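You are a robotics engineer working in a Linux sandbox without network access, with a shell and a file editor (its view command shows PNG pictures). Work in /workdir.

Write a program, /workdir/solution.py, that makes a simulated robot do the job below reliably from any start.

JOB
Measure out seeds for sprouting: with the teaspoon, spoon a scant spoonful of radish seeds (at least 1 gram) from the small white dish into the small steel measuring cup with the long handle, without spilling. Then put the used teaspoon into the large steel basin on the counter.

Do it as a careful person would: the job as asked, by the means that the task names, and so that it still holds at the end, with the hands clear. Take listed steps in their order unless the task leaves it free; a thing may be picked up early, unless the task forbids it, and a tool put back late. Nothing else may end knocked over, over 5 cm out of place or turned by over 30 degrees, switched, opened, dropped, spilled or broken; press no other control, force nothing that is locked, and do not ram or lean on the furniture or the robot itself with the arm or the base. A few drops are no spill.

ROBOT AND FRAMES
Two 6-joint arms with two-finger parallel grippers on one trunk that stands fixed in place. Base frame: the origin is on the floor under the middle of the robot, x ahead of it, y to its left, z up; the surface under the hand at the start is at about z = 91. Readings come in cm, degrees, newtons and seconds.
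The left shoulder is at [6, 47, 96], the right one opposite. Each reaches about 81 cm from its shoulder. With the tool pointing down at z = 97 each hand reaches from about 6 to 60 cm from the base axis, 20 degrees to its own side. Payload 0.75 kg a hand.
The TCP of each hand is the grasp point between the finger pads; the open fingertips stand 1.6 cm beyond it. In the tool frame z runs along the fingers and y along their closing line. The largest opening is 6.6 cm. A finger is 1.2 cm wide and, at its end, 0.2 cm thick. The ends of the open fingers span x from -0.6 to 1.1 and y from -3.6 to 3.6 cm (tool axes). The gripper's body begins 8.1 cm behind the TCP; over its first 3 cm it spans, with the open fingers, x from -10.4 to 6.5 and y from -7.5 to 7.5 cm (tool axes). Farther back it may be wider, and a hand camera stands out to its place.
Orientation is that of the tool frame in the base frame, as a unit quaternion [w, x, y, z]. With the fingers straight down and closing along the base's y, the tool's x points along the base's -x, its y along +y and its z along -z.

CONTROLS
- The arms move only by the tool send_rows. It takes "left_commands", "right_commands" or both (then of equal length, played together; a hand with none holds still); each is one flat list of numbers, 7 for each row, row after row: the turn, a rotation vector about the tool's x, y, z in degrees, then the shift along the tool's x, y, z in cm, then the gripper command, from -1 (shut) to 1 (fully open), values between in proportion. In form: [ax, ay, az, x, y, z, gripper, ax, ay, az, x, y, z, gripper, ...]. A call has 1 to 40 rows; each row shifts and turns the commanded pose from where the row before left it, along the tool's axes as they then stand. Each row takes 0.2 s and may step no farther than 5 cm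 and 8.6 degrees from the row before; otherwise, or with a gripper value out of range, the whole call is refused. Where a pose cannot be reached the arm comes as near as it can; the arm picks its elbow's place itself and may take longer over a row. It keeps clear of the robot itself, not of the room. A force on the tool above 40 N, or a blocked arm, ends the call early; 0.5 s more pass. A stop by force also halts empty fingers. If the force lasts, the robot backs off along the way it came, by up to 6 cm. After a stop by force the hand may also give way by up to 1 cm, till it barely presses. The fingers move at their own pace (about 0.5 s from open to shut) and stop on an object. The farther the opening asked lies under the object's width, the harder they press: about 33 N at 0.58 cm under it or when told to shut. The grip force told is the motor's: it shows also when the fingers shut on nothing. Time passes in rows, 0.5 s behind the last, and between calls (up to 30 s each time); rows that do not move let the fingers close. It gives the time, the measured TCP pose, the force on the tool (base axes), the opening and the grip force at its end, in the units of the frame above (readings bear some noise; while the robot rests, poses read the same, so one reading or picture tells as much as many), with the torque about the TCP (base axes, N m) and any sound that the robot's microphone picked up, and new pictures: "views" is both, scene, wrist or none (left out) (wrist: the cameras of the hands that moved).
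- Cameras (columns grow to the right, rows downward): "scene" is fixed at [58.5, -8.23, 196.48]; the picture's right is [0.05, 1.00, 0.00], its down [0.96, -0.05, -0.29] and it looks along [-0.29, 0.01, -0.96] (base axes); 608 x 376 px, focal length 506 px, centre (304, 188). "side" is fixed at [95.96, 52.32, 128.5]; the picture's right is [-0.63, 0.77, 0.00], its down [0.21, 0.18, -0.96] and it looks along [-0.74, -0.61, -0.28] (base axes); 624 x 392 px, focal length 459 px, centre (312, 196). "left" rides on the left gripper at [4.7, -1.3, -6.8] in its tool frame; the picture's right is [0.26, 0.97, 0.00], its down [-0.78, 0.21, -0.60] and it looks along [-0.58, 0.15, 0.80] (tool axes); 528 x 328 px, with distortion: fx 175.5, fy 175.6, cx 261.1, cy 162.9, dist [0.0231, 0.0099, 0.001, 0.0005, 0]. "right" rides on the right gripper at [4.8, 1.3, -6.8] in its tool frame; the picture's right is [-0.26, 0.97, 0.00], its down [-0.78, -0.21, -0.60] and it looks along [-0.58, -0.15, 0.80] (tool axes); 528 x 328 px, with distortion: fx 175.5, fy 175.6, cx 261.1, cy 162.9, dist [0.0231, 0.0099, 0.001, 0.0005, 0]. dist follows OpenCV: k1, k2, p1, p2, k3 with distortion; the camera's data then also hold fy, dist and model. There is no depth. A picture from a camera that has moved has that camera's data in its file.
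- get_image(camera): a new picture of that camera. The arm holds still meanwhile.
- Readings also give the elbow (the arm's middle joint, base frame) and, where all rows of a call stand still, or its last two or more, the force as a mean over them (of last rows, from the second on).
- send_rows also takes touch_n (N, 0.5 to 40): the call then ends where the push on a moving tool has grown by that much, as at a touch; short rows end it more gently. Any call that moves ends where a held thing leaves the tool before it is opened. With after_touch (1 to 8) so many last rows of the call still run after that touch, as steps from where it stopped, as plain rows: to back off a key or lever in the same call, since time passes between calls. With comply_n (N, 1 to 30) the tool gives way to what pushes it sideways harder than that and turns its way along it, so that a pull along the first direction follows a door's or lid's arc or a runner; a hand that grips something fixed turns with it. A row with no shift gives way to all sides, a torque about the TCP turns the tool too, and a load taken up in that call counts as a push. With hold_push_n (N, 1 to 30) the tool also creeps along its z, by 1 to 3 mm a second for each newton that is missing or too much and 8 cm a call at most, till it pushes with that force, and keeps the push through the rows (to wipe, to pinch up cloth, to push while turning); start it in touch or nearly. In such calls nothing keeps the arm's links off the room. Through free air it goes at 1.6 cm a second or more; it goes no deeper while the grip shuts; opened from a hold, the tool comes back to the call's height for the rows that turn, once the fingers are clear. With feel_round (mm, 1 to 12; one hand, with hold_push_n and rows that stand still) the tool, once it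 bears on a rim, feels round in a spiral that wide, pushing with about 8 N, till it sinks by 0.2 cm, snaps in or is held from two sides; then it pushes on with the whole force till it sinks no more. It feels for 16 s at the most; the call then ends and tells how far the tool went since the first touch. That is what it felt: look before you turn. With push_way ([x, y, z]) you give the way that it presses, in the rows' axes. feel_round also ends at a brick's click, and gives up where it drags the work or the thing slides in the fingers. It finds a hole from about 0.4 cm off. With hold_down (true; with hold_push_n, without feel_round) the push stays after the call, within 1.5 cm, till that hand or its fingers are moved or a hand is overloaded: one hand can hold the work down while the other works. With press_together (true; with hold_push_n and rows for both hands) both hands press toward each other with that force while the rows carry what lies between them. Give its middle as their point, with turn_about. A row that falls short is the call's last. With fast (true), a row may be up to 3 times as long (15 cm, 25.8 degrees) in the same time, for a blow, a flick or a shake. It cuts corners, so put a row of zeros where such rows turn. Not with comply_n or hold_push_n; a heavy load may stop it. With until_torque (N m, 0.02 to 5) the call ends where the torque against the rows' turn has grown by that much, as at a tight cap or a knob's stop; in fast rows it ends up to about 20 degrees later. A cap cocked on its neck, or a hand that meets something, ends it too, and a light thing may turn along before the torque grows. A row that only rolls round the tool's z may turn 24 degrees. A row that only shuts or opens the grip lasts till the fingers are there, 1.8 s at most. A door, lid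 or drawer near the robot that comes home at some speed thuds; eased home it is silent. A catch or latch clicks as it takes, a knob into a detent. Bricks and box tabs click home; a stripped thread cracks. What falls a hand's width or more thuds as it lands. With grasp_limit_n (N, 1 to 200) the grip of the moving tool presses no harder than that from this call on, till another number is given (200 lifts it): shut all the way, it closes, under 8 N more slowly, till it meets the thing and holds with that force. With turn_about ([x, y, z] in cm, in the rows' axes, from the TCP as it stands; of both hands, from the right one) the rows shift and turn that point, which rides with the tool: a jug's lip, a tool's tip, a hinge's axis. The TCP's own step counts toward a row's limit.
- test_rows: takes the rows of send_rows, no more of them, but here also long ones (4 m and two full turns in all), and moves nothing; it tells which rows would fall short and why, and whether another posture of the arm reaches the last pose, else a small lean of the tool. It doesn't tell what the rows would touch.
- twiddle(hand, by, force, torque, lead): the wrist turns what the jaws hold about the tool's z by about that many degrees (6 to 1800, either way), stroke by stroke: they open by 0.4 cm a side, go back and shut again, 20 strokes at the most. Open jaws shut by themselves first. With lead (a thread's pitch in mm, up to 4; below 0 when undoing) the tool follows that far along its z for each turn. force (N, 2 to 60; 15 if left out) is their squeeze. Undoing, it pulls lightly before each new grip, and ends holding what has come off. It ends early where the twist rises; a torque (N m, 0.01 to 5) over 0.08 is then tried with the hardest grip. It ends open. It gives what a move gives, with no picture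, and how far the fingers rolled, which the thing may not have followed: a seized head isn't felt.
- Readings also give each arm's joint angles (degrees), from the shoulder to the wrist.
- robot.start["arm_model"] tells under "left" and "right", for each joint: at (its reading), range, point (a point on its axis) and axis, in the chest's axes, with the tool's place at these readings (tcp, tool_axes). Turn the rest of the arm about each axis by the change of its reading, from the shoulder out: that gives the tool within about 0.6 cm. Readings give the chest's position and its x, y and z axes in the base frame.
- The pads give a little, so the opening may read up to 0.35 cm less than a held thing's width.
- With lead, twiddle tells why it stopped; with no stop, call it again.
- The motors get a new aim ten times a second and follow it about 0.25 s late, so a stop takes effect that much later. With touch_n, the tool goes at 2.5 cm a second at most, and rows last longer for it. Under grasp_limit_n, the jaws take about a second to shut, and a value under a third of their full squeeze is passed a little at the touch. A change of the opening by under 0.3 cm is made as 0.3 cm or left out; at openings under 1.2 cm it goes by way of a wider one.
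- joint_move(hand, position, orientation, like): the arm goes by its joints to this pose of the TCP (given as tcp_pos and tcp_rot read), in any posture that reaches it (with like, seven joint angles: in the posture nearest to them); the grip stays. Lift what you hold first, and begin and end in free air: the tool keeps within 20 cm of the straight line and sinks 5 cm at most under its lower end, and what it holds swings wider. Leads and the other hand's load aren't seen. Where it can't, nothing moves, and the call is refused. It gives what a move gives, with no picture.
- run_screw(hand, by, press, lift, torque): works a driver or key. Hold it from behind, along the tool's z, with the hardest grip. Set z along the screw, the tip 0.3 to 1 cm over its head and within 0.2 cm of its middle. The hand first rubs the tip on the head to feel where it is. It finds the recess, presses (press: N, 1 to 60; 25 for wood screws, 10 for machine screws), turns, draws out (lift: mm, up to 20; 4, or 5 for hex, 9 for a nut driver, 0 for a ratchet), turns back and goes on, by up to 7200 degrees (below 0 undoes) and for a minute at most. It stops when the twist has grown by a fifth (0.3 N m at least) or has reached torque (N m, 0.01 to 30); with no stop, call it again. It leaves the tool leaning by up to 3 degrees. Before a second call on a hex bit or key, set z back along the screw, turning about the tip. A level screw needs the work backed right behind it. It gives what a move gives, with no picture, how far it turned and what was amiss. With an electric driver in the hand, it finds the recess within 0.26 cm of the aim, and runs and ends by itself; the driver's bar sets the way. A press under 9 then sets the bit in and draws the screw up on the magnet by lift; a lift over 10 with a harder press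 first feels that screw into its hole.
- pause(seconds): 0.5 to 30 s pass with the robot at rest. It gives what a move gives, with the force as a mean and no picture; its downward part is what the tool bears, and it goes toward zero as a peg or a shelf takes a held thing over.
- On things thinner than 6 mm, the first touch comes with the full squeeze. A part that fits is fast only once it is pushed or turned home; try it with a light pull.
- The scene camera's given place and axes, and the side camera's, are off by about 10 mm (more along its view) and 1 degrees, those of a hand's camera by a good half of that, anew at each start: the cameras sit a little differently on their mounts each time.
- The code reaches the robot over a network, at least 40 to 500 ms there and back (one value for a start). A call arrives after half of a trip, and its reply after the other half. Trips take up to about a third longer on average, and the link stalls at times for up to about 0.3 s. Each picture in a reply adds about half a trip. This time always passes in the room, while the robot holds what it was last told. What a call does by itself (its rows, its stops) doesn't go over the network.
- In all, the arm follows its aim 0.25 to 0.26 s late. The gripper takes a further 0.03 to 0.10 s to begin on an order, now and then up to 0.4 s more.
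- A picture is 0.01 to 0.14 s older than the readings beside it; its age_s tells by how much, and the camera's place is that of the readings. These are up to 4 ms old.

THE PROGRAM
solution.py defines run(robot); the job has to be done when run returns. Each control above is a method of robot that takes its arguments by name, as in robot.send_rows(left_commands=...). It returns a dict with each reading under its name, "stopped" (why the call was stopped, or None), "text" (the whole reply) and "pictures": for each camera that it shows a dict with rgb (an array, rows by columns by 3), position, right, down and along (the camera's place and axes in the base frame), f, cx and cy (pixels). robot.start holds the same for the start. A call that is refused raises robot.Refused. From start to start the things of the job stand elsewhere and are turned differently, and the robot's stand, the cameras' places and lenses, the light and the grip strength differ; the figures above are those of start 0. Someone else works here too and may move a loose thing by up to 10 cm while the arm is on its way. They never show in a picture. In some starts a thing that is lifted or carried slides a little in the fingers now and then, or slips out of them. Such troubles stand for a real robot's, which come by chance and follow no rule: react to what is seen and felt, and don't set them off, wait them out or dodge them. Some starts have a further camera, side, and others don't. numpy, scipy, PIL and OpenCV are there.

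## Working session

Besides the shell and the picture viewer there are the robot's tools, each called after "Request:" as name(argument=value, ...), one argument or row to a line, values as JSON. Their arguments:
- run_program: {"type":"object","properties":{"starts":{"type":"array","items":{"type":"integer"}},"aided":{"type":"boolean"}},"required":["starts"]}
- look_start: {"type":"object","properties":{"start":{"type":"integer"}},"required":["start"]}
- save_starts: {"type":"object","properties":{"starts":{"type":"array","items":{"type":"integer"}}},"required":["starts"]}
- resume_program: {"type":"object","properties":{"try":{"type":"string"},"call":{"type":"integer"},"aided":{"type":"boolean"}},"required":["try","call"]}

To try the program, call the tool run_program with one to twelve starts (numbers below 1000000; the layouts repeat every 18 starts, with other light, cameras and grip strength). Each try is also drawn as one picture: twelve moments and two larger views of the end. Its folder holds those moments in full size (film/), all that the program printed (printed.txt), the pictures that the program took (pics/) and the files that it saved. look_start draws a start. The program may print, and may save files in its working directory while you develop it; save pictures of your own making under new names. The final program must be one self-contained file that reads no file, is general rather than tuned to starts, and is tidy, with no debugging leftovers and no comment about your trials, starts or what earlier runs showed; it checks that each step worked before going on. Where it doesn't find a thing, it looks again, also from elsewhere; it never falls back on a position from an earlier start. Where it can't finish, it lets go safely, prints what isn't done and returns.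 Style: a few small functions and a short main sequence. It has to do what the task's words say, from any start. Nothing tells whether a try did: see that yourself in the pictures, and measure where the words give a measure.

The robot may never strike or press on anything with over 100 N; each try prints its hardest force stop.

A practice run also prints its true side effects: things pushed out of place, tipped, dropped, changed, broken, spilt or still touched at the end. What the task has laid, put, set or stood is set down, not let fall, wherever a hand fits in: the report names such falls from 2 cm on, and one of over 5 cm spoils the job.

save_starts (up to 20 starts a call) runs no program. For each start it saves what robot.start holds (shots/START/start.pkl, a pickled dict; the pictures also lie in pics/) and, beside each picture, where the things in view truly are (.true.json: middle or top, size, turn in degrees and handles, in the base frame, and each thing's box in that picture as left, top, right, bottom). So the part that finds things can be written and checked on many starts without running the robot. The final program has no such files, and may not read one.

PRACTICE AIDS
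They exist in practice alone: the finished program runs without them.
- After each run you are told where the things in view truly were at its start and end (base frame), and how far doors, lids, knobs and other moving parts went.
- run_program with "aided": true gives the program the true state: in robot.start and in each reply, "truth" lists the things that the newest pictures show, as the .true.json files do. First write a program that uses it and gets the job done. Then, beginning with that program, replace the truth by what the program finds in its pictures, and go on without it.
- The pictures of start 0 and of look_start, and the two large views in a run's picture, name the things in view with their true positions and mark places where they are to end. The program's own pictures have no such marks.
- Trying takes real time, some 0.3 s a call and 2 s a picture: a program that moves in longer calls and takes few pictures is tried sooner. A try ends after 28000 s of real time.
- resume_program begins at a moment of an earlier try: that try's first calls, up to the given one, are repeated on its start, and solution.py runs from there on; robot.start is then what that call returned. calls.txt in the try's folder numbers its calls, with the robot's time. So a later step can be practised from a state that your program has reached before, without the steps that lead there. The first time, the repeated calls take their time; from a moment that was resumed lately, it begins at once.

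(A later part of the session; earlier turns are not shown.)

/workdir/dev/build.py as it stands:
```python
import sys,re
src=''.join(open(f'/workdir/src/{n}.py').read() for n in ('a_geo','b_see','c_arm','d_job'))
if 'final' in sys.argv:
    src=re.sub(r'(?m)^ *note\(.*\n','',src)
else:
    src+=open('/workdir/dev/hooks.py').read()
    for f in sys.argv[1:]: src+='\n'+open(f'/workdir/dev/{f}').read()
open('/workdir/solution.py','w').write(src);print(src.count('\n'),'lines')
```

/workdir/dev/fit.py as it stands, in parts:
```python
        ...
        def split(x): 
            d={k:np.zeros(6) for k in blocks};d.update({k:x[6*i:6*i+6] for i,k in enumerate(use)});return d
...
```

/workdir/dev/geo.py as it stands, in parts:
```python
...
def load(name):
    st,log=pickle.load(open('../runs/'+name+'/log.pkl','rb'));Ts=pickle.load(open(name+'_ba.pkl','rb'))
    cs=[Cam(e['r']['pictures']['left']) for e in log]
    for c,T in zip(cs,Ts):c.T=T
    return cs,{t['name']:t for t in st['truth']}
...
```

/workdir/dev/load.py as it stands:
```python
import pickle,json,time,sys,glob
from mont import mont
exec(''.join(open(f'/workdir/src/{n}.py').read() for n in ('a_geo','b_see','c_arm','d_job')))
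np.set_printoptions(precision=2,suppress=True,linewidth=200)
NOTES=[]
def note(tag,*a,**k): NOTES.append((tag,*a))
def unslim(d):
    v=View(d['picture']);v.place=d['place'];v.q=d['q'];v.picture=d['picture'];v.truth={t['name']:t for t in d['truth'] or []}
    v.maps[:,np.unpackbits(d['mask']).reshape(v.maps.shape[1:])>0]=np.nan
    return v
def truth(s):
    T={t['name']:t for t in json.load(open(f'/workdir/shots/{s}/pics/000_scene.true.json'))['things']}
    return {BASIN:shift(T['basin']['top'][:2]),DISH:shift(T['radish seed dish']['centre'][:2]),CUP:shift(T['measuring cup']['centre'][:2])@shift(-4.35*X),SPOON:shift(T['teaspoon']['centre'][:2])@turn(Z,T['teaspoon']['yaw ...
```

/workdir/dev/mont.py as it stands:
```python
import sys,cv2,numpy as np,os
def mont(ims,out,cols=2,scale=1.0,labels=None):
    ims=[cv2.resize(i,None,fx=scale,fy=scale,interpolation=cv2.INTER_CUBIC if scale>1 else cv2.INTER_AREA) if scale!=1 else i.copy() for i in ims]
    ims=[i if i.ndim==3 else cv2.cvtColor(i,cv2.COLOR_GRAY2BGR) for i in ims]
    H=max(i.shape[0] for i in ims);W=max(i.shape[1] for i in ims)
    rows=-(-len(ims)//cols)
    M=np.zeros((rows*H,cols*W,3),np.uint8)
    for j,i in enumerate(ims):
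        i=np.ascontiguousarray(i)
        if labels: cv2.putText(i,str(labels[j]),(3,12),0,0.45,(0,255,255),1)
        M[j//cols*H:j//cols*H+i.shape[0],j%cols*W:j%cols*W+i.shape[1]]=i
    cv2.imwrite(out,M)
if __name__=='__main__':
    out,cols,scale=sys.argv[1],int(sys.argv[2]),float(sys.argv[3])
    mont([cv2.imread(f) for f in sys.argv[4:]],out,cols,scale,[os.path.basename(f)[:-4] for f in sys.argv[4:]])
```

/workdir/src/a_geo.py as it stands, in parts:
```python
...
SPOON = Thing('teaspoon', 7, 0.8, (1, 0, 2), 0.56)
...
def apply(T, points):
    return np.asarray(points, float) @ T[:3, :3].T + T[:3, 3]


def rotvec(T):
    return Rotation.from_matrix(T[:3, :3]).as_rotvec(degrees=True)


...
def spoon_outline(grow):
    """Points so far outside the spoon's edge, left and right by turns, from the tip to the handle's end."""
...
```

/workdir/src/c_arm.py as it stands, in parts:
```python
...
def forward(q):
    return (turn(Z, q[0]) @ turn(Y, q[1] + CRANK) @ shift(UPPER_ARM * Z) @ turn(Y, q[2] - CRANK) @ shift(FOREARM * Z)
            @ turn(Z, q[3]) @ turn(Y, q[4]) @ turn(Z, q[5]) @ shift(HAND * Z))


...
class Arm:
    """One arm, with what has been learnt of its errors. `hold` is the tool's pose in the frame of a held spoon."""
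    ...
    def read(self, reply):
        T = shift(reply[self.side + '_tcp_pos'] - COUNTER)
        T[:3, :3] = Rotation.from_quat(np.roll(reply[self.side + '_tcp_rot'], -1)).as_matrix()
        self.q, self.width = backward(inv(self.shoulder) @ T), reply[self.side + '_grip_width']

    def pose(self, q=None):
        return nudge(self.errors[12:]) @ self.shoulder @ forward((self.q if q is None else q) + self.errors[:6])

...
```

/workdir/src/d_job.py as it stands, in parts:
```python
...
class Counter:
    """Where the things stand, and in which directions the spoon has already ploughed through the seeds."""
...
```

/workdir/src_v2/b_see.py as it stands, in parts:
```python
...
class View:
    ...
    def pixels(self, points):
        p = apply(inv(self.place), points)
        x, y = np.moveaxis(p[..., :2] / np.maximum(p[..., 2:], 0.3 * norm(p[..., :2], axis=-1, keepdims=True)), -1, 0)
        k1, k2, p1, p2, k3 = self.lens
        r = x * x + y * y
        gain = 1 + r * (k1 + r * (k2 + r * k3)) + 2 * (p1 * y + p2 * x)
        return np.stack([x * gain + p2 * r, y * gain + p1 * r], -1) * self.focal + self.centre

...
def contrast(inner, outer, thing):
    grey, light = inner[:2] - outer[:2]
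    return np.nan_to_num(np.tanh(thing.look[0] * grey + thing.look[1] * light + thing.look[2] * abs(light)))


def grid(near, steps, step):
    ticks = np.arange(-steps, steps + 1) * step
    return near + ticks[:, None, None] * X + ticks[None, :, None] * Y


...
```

```bash
cd /workdir/dev && cat > v_res.py <<'E'
from load import *
ims=[];lab=[]
for r in sys.argv[1:]:
  for f in sorted(glob.glob(f'../runs/{r}/log.pkl')):
    L=pickle.load(open(f,'rb'));on=0
    for e in L:
        if e['tag']=='poured': on=1
        if e['tag']=='locate' and 'cup' in e['a'][0] and on==1 and e['a'][1] is not None:
            v=unslim(e['views'][0]);uv=v.pixels(grid(e['place']+e['a'][1]+0.3*Z,90,0.044)).astype('f4');on=2
            o=cv2.remap(v.picture['rgb'][...,::-1],uv[...,0],uv[...,1],cv2.INTER_CUBIC).astype('f4')
            m=np.percentile(o[50:150,50:150],70);ims.append(np.clip(o*130/m,0,255).astype('u1'));lab.append(f"{f.split('/')[2]}")
        if e['tag']=='spoon' and on==2:
            v=unslim(e['view']);uv=v.pixels(apply(e['spoon'],grid(np.array([4.45,0,.4]),90,0.035))).astype('f4');on=0
            o=cv2.remap(v.picture['rgb'][...,::-1],uv[...,0],uv[...,1],cv2.INTER_CUBIC).astype('f4')
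            ims.append(np.clip(o*1.6,0,255).astype('u1'));lab.append('')
mont(ims,'../pics/m.png',8,1,lab)
E
python3 v_res.py '035*'
```

```text
(no output)
```

View /workdir/pics/m.png

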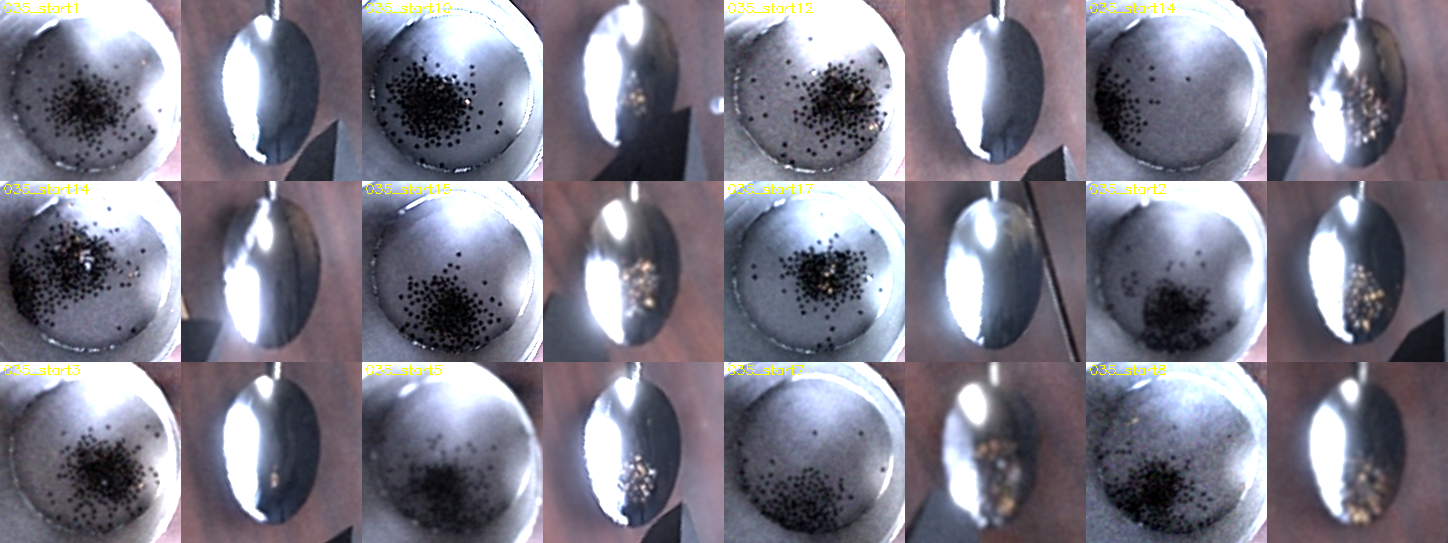

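```bash
cd /workdir && for s in 1 2 3 5 7 8 10 12 14; do grep -E ' touch |grasped| down ' runs/035_start$s/notes.txt | sed 's/[][]/ /g' | awk -v s=$s '$3=="touch"{t=t" "$6"("$7")"} $3=="grasped"{if($4=="right")print s,$2,t," -> ",$8,"w",$5,"truez",$15,$NF; t=""} $3=="down"{t=""}'; done; awk '$1>277 && $1<293' runs/035_start3/moves.txt | cut -c1-150; grep -E 'locate|ease' runs/035_start14/notes.txt | cut -c1-100
```

```text
1 241.7  1.2(F22) 0.54(F21) 0.13(F12)  ->  0.69 w 0.58 truez 91.9 F25
2 244.1  0.98(F27) 0.1(F2)  ->  0.1 w 0.6 truez 91.7 F2
3 289.2  1.25(F28) 0.68(F27) 0.27(F25)  ->  0.95 w 0.52 truez 92.2 F33
3 336.5  0.91(F29) 0.22(F21)  ->  0.2 w 0.56 truez 91.7 F21
5 287.4  1.08(F21) 0.99(F22) 0.25(F2)  ->  0.25 w 0.6 truez 91.7 F2
7 337.8  1.02(F11) 1.04(F20) 0.06(F11)  ->  0.05 w 0.62 truez 91.7 F10
7 536.0  0.03(F19) 0.07(F15)  ->  0.57 w 0.55 truez 92.0 F25
8 292.0  0.71(F5) 0.71(F3) 0.31(F8)  ->  0.31 w 0.55 truez 91.7 F6
10 356.7  0.44(F19) 0.07(F19)  ->  0.64 w 0.7 truez 92.0 F23
10 475.0  0.7(F16) 0.67(F18) 0.08(F19)  ->  0.41 w 0.6 truez 91.9 F17
12 294.8  1.52(F22) 2.04(F26) 1.63(F24) 0.36(F27)  ->  0.76 w 0.51 truez 91.8 F32
12 374.6  1.41(F22) 1.5(F23) 0.08(F13)  ->  0.12 w 0.59 truez 91.7 F19
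12 452.5  0.89(F22) 0.22(F24)  ->  0.22 w 0.59 truez 91.7 F16
14 581.5  1.47(F32) 1.09(F15) 0.73(F12) 0.49(F5)  ->  0.6 w 0.54 truez 91.8 F1
278.0 r 30 58.3 44.2 0.0 50.8 16.8 44.8 -23.6 | -15.7 -22.6 -2.1 | -0.41 0.07 0.16 | 3.0 0.0 F 28 
280.5 r 5 58.3 45.6 0.0 52.1 17.3 43.7 -23.0 | 1.4 3.1 5.2 | -0.25 0.2 0.13 | 3.0 0.0 F 6 
282.5 r 20 58.3 45.9 0.0 50.8 16.8 45.4 -22.3 | -14.6 -23.1 -3.9 | 0.26 -0.12 -0.09 | 3.0 0.2 F 28 stopped in row 5 (right hand): the force on the too
284.7 r 22 58.1 47.1 0.0 49.2 16.4 47.4 -22.3 | -15.1 -22.4 -3.4 | 0.27 -0.11 -0.07 | 3.0 0.2 F 27 stopped in row 6 (right hand): the force on the too
287.1 r 17 58.1 48.0 0.0 47.7 15.7 49.0 -21.6 | -14.2 -20.5 -4.4 | 0.29 -0.11 -0.09 | 3.0 0.0 F 25 stopped in row 8 (right hand): the force on the too
289.2 r 3 58.1 48.2 0.0 45.9 15.5 50.8 -21.3 | -17.9 -27.2 -3.0 | 0.34 -0.15 -0.06 | 0.52 32.3 F 33 
292.2 r 4 58.0 47.0 0.0 44.8 15.7 50.9 -21.2 | -1.5 -1.9 0.1 | -0.18 -0.02 0.01 | 0.0 25.3 F 2 stopped in row 4 (right hand): the held thing left the 
9 120.0 locate measuring cup [ 0.5  -0.46  0.  ] 140 F19
11 126.4 locate seed dish [0.05 0.   0.  ] 140 F27
20 159.5 locate measuring cup [ 0.5  -0.46  0.  ] 140 F19
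22 165.9 locate seed dish [0.03 0.03 0.  ] 140 F28
30 196.7 locate measuring cup [ 0.31 -0.47  0.  ] 140 F18
32 203.0 locate seed dish [0.04 0.01 0.  ] 140 F28
35 220.1 ease grasp the teaspoon 0.15 F0
60 325.7 ease lay the teaspoon out 0.69 F0
69 363.9 locate measuring cup [ 0.43 -0.51  0.  ] 140 F20
71 370.1 locate seed dish [ 0.23 -0.06  0.  ] 140 F22
86 441.1 ease lay the teaspoon out 0.69 F0
95 478.2 locate measuring cup [ 0.42 -0.5   0.  ] 140 F19
110 524.2 ease lay the teaspoon out 0.69 F0
119 540.7 ease grasp the teaspoon 0.38 F0
```

```bash
cd /workdir && grep -m2 'commanded pose' runs/035_start3/notes.txt runs/031_start14/notes.txt | cut -c1-700; grep -n -E ' 2(7[5-9]|8[0-9])\.[0-9]' runs/035_start3/calls.txt | cut -c1-400; for s in 12:283:297 7:528:538 1:232:243 17:133:143; do IFS=: read a b c <<<$s; awk -v b=$b -v c=$c '$1>b && $1<c' runs/035_start$a/moves.txt | cut -c1-125; echo; done
```

```text
runs/035_start3/notes.txt:TEXT 292.2 ['stopped in row 4 (right hand): the held thing left the tool; the commanded pose is now the measured one']
runs/031_start14/notes.txt:TEXT 250.3 ['stops so far: 1, the hardest at 40 N', 'stopped in row 1 (right hand): the force on the tool passed its limit at 40 N (the readings are from after the stop); the commanded pose is now the measured one']
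runs/031_start14/notes.txt:37 250.3 TROUBLE the right arm was stopped: stopped in row 1 (right hand): the force on the tool passed its limit at 40 N (the readings are from after the stop); the commanded pose is now the measured one 6.55 2.99 F34
106:106 278.0 s send_rows
107:107 278.4 s get_image
108:108 280.5 s send_rows
109:109 282.5 s send_rows
110:110 284.7 s send_rows
111:111 287.1 s send_rows
112:112 287.4 s get_image
113:113 289.2 s send_rows
114:114 289.6 s get_image
284.1 r 5 64.6 46.2 0.0 50.4 10.9 44.5 -17.1 | -3.6 -6.0 2.7 | -0.3 0.1 0.08 | 3.0 0.0 F 8 
285.7 r 24 64.6 46.3 0.0 49.6 10.8 45.2 -17.1 | -10.7 -18.9 -3.6 | 0.24 -0.24 -0.05 | 3.0 0.0 F 22 stopped in row 5 (right ha
286.7 r 25 64.6 46.9 0.0 47.3 10.6 47.9 -16.7 | -10.9 -22.7 -4.8 | 0.37 -0.06 -0.07 | 3.0 0.1 F 26 stopped in row 2 (right ha
288.3 r 30 64.5 47.9 0.0 45.6 10.2 49.9 -16.3 | -9.3 -21.2 -5.0 | 0.32 -0.07 -0.02 | 3.0 0.0 F 24 stopped in row 4 (right han
293.3 r 26 64.5 48.7 0.0 46.2 10.1 49.2 -15.9 | -11.8 -23.8 -3.5 | 0.21 -0.16 -0.01 | 3.0 0.0 F 27 stopped in row 23 (right h
294.8 r 3 64.5 49.1 0.0 44.6 9.9 51.0 -15.7 | -14.1 -28.2 0.7 | 0.22 -0.29 -0.03 | 0.51 32.5 F 32 
296.3 r 4 64.5 48.4 0.0 42.5 9.8 51.6 -15.3 | 2.4 3.8 -6.3 | 0.06 0.05 0.01 | 0.51 33.0 F 8 

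528.5 r 1 64.9 41.5 0.0 55.3 -6.0 37.2 10.1 | -2.8 -6.8 1.9 | 0.11 -0.06 0.01 | 2.96 0.1 F 8 
530.6 r 5 64.8 43.2 0.0 56.4 -5.5 37.3 10.0 | 0.8 1.9 4.7 | -0.1 0.0 -0.04 | 2.96 0.1 F 5 
532.9 r 19 64.8 43.8 0.0 56.3 -5.8 38.2 10.0 | -7.7 -16.8 -4.7 | 0.39 -0.18 0.08 | 2.96 0.2 F 19 stopped in row 8 (right hand
534.2 r 10 64.8 43.8 0.0 56.1 -5.8 38.7 9.9 | -5.9 -13.1 -3.2 | 0.46 -0.11 0.03 | 2.98 0.3 F 15 stopped in row 2 (right hand)
536.0 r 3 64.8 43.8 0.0 54.9 -5.6 40.2 9.8 | -10.3 -22.3 -3.3 | 0.39 -0.2 0.03 | 0.55 21.1 F 25 
537.7 r 4 64.8 43.0 0.0 53.0 -5.6 40.7 9.8 | 0.0 -2.0 -8.5 | 0.43 -0.16 0.01 | 0.55 20.7 F 9 

232.1 r 1 65.8 40.4 0.0 57.1 10.4 36.7 -13.0 | -9.8 -16.4 -5.6 | 0.43 -0.09 -0.06 | 3.01 0.0 F 20 
233.8 r 5 65.8 42.3 0.0 57.5 9.8 36.4 -12.3 | 0.6 -2.9 4.3 | -0.03 0.11 0.01 | 3.01 0.0 F 5 
234.9 r 21 65.8 42.3 0.0 57.1 9.6 37.2 -12.2 | -9.2 -19.7 -3.4 | 0.36 -0.1 -0.05 | 3.01 0.1 F 22 stopped in row 3 (right hand
236.7 r 22 65.8 43.6 0.0 55.3 9.5 39.6 -11.8 | -10.0 -17.8 -3.9 | 0.29 -0.24 -0.09 | 3.01 0.1 F 21 stopped in row 5 (right ha
240.1 r 15 65.8 43.7 0.0 56.0 9.6 38.6 -11.8 | -5.2 -11.0 -2.1 | 0.44 -0.17 -0.05 | 3.01 0.0 F 12 stopped in row 15 (right ha
241.7 r 3 65.8 43.6 0.0 54.7 9.2 40.6 -11.5 | -10.4 -22.5 0.2 | 0.37 -0.11 -0.05 | 0.58 33.1 F 25 

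134.0 l 25 41.3 39.6 0.0 52.3 -2.4 87.3 35.6 | -18.5 18.1 -5.2 | -0.28 -0.21 0.01 | 3.01 0.1 F 26 stopped in row 4 (left hand
135.7 l 27 41.3 41.5 0.0 51.2 -2.3 89.0 35.6 | -14.9 15.4 -6.0 | -0.36 -0.22 -0.05 | 3.01 0.0 F 22 stopped in row 5 (left han
137.1 l 15 41.3 41.7 0.0 50.9 -2.3 89.6 35.6 | -14.8 13.8 -6.2 | -0.33 -0.2 -0.05 | 3.01 0.0 F 21 stopped in row 4 (left hand
139.6 l 15 41.3 42.5 0.0 49.7 -2.3 90.5 35.7 | -18.1 15.6 -4.8 | -0.31 -0.26 -0.01 | 3.01 0.0 F 24 stopped in row 9 (left han
141.3 l 3 41.3 42.9 0.0 48.4 -2.3 91.9 35.7 | -15.5 14.0 -1.0 | -0.19 -0.12 -0.02 | 0.61 33.1 F 21 
```

```bash
cd /workdir && cat > dev/x_a.py <<'E'
def _run(robot):
    c = Counter(robot); R = Arm(robot, 'right', c)
    def go(tag, dq, n=3, **k):
        st = inv(forward(R.q)) @ forward(R.q + np.array(dq) / n)
        r = robot.send_rows(right_commands=[*rotvec(st), *st[:3, 3], -0.1] * n, **k); R.read(r)
        print(tag, r['time'], R.q, r['right_contact_force'], (r['stopped'] or '')[:260], 'z', round(R.pose()[2, 3], 2))
    z = [0] * 6
    go('zero', z); go('up', [0, -4, -1, 0, 0, 0]); go('down', [0, 2.5, 1.5, 0, 0, 0]); go('zero', z); go('zero touch', z, touch_n=10)
    go('small touch 30', [0, .3, .1, 0, 0, 0], touch_n=30); go('small touch 30', [0, .3, .1, 0, 0, 0], touch_n=30)
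    go('touch 0.5', [0, .6, -.2, 0, 0, 0], n=6, touch_n=0.5)
    r = robot.pause(seconds=1); R.read(r); print('pause', R.q, r['right_contact_force'])
    go('zero', z); go('zero', z); go('elbow+', [0, 0, 1, 0, 0, 0]); go('elbow+', [0, 0, 1, 0, 0, 0]); go('elbow+', [0, 0, 1, 0, 0, 0])
E
python3 dev/build.py x_a.py
```

```text
852 lines
```

Request:
resume_program(
  try="035_start3",
  call=108,
)

```text
start 3: the program ran to its end; ended at 302 s after 15 calls; force stops 0; side effects: none; picture: runs/036_start3/film.png
truly, at the start (base frame, cm): teaspoon middle [42.4, 1.5, 91.7], turned -31.0 degrees; radish seed dish middle [52.3, 15.3, 93.3], turned -174.0 degrees; measuring cup middle [57.2, 28.0, 93.6], turned 0.0 degrees; basin top [49.0, -18.0, 91.4], turned -90.0 degrees; kitchen scale tare button middle [61.8, -47.1, 92.9], slid to -0.0 (shut 0.0, open 0.2); steel basin middle [49.0, -18.0, 95.4], turned -90.0 degrees
truly, at the end (base frame, cm): teaspoon middle [37.1, 12.3, 91.7], turned -104.0 degrees; radish seed dish middle [52.5, 15.2, 93.3], turned -175.0 degrees; measuring cup middle [57.2, 28.0, 93.6], turned 0.0 degrees; basin top [49.0, -18.0, 91.4], turned -90.0 degrees; steel basin middle [49.0, -18.0, 95.4], turned -90.0 degrees; mesh lid middle [75.0, 0.0, 91.9], turned -90.0 degrees; rag middle [71.8, 33.2, 91.5], its own corners [[57.5, 40.9, 91.1], [67.4, 19.5, 91.1], [82.5, 23.9, 92.4], [63.6, 38.1, 91.4]], 61% lying open; right crockery cupboard door middle [32.9, 14.2, 51.0], turned to 0.0 degrees (shut 0.0, open 108.0)
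truly, parts that move: kitchen scale tare button slides from 0 (shut) to 2 (open) mm: -0 at the start, -0 to -0 on the way, -0 at the end; seed cupboard drawer slides from 0 (shut) to 475 (open) mm: 0 at the start, 0 to 0 on the way, 0 at the end; right crockery cupboard door turns from 0 (shut) to 108 (open) degrees: 0 at the start, 0 to 0 on the way, 0 at the end
zero 282.5 [ 58.28  45.57  52.45  17.1   43.62 -22.76] [-0.1, -0.6, 4.7]  z 2.45
up 283.9 [ 58.26  44.13  52.26  16.94  43.49 -22.8 ] [-0.7, -1.7, -8.9]  z 4.31
down 285.4 [ 58.26  44.21  52.93  17.24  43.71 -22.95] [-0.4, -2.3, 2.1]  z 3.7
zero 286.8 [ 58.27  44.2   52.96  17.15  43.85 -22.97] [-7.6, -11.7, -0.2]  z 3.65
zero touch 288.3 [ 58.26  44.22  52.96  17.16  43.83 -22.99] [-6.7, -10.6, 1.1]  z 3.63
small touch 30 289.7 [ 58.24  44.26  53.18  17.22  43.49 -23.12] [3.1, 5.6, 6.1]  z 3.5
small touch 30 291.1 [ 58.25  44.57  53.28  17.2   43.47 -23.01] [-4.3, -5.6, 2.3]  z 3.06
touch 0.5 292.5 [ 58.27  44.63  52.88  16.99  44.75 -22.59] [-13.2, -19.4, -4.2] stopped in row 2 (right hand): the force on the tool changed by as much as was asked; the commanded pose now lies on the row's line, as far along as the tool got z 3.01
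pause [ 58.26  44.71  52.11  16.13  45.62 -21.74] [-12.1, -19.7, -4.3]
zero 295.8 [ 58.28  44.67  52.16  16.07  45.5  -21.7 ] [-10.0, -16.7, -3.7]  z 3.27
zero 297.2 [ 58.3   44.71  52.04  16.04  45.57 -21.66] [-8.7, -15.6, -2.8]  z 3.29
elbow+ 298.6 [ 58.28  44.74  52.59  16.17  45.49 -21.73] [4.0, 6.0, 3.1]  z 2.89
elbow+ 300.1 [ 58.37  44.75  53.29  15.97  45.58 -21.5 ] [2.5, 3.0, 2.9]  z 2.33
elbow+ 301.5 [ 58.32  44.65  54.2   16.18  45.27 -21.71] [8.8, 15.2, 7.4]  z 1.86
```

```bash
cd /workdir/dev && cat > t_when.py <<'E'
from load import *
for r in sys.argv[1:]:
  for f in sorted(glob.glob(f'../runs/{r}/log.pkl')):
    last={}
    for e in pickle.load(open(f,'rb')):
        for d in e['views']+[e['view']]*bool(e['view']):
            for t in d['truth'] or []:
                if t['name']=='teaspoon' or 'centre' not in t: continue
                p=np.r_[t['centre'],t.get('yaw',0)/10]
                if t['name'] in last and norm(p-last[t['name']][0])>0.35: print(f.split('/')[2],t['name'],last[t['name']][1],'->',e['n'],e['tag'],p-last[t['name']][0])
                last[t['name']]=p,(e['n'],e['tag'])
E
python3 t_when.py '035*' '031*'; awk '$1>465 && $1<545' ../runs/035_start14/moves.txt | grep ' l ' | cut -c1-110
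```

```text
035_start10 steel basin (91, 'lifted') -> 92 above [ 0.1 -3.3  0.  -0.6]
035_start10 steel basin (95, 'moved?') -> 96 over [ 1.7 -2.5  0.   0.1]
035_start14 radish seed dish (37, 'hover') -> 40 hover [ 0.3 -0.2  0.   0. ]
035_start14 measuring cup (58, 'moved?') -> 59 poured [-0.5  0.2  0.   0.9]
031_start17 radish seed dish (87, 'hover') -> 90 grasped [ 0.5 -0.1  0.   0. ]
467.8 l 21 -3.2 -30.1 0.0 103.5 2.1 89.9 0.5 | 9.1 -0.3 7.4 | -0.05 -0.34 -0.05 | 2.99 0.0 F 12 
478.2 l 30 22.3 19.3 0.0 77.2 -16.0 68.5 -126.7 | -16.8 8.1 -4.6 | 0.02 0.34 0.14 | 6.59 0.1 F 19 
481.7 l 11 22.3 9.5 0.0 74.4 -16.1 69.2 -127.0 | -0.9 0.2 -9.9 | -0.03 -0.35 -0.04 | 6.59 0.1 F 10 
487.0 l 22 -3.0 -30.6 0.0 103.9 1.9 89.4 0.4 | 9.1 -1.4 7.0 | 0.1 -0.33 0.02 | 6.59 0.0 F 12 
502.0 l 21 26.3 -10.6 0.0 97.2 -7.6 77.9 -62.1 | -10.4 5.6 -7.8 | 0.04 0.34 0.11 | 6.59 0.1 F 14 
507.1 l 21 55.3 8.8 0.0 90.2 -17.2 66.7 -125.5 | -7.3 11.8 -4.1 | 0.17 0.3 0.14 | 6.59 0.2 F 14 
513.2 l 22 44.6 20.3 0.0 80.9 0.8 72.9 -57.6 | -12.5 10.4 -2.7 | 0.23 0.08 -0.04 | 2.99 0.0 F 16 
515.5 l 5 44.6 23.0 0.0 81.7 0.5 72.9 -57.4 | 1.7 -2.6 6.0 | 0.14 0.27 0.03 | 2.99 0.1 F 7 
517.6 l 19 44.5 23.5 0.0 82.0 0.5 73.0 -57.5 | -8.2 6.8 -3.5 | -0.17 -0.32 0.02 | 2.99 0.0 F 11 stopped in row
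519.9 l 14 44.5 24.6 0.0 81.2 0.6 74.3 -57.6 | -7.8 7.2 -2.8 | -0.18 -0.29 0.02 | 2.99 0.1 F 11 stopped in row
522.1 l 3 44.4 24.7 0.0 80.5 0.6 75.4 -57.6 | -12.2 11.2 -0.2 | -0.16 -0.19 -0.01 | 0.68 21.9 F 17 
524.2 l 4 44.4 22.1 0.0 78.9 0.5 75.8 -57.7 | -1.5 1.1 -7.0 | 0.23 0.12 0.02 | 0.68 22.1 F 7 
530.0 l 1 45.6 21.7 0.0 78.4 -0.2 74.6 -55.9 | 0.1 0.1 -7.2 | 0.18 0.25 -0.02 | 0.79 0.4 F 7 
531.7 l 5 45.6 21.7 0.0 78.3 -0.1 74.3 -55.9 | 1.7 -2.1 1.9 | 0.4 0.16 -0.02 | 0.0 17.4 F 3 stopped in row 1 (
534.8 l 11 45.6 11.4 0.0 75.9 -0.2 74.4 -55.9 | -1.3 0.7 -9.2 | -0.15 -0.28 0.01 | 0.0 17.7 F 9 
539.2 l 18 -3.4 -30.2 0.0 103.7 2.4 89.7 0.2 | 9.5 -0.8 8.8 | 0.0 -0.25 0.0 | 0.0 17.0 F 13 
```

```bash
cd /workdir/dev && cat > t_hov.py <<'E'
from load import *
R=[]
for r in sys.argv[1:]:
  for f in sorted(glob.glob(f'../runs/{r}/log.pkl')):
    L=pickle.load(open(f,'rb'));k=0
    for e in L:
        if e['tag']=='spoon': S=e['spoon'];t0={t['name']:t for t in e['view']['truth'] or []}.get('teaspoon');k=0
        if e['tag']=='hover':
            v=unslim(e['view']);t=v.truth.get('teaspoon');k+=1
            if t0 is None: continue
            d=9 if t is None else norm(np.subtract(t['centre'],t0['centre']))
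            seen=v.read(apply(e['spoon'],np.array([spoon_outline(-.25),spoon_outline(.3)])))
            c=contrast(seen[:,0],seen[:,1],SPOON);ok=np.isfinite(seen[0]).all(0);c[~ok]=np.nan
            g=np.tanh(seen[0,0]-seen[0,1])
            R.append((f.split('/')[2],e['n'],k,d,e['a'][0],np.nanmean(c),np.nanmean(c[:22]),np.nanmean(c[22:]),np.nanmean(g),ok[:22].sum(),ok[22:].sum()))
for k in (1,2):
    A=np.array([r[3:] for r in R if r[2]==k and r[3]<0.7]);print(k,len(A),'min',np.nanmin(A,0),'\n   p10',np.nanpercentile(A,10,0))
    for r in R:
        if r[2]==k and r[3]>=0.7: print('  moved',r[:2],np.array(r[3:]))
E
python3 -W ignore t_hov.py '035*' '031*'
```

```text
1 77 min [ 0.    0.42  0.65  0.05  0.59 -0.09  0.   21.  ] 
   p10 [ 0.    0.51  0.72  0.56  0.74  0.12  0.   25.  ]
  moved ('035_start14', 14) [ 6.82  0.15  0.25  0.12  0.34  0.06 22.   30.  ]
  moved ('035_start15', 45) [ 6.36  0.32  0.54  0.29  0.57  0.09  3.   30.  ]
  moved ('035_start7', 14) [ 8.4   0.11  0.18  0.17  0.19  0.02 18.   29.  ]
  moved ('031_start17', 60) [ 5.75  0.14  0.08  0.18  0.06 -0.06  5.   30.  ]
  moved ('031_start4', 12) [ 7.85  0.12  0.21  0.23  0.19 -0.02 22.   30.  ]
2 41 min [ 0.    0.26  0.35  0.12  0.33 -0.23  1.    6.  ] 
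   p10 [ 0.    0.42  0.59  0.35  0.59  0.02  8.   19.  ]
  moved ('035_start15', 48) [ 6.39  0.27  0.55  0.44  0.64  0.09 12.   15.  ]
```

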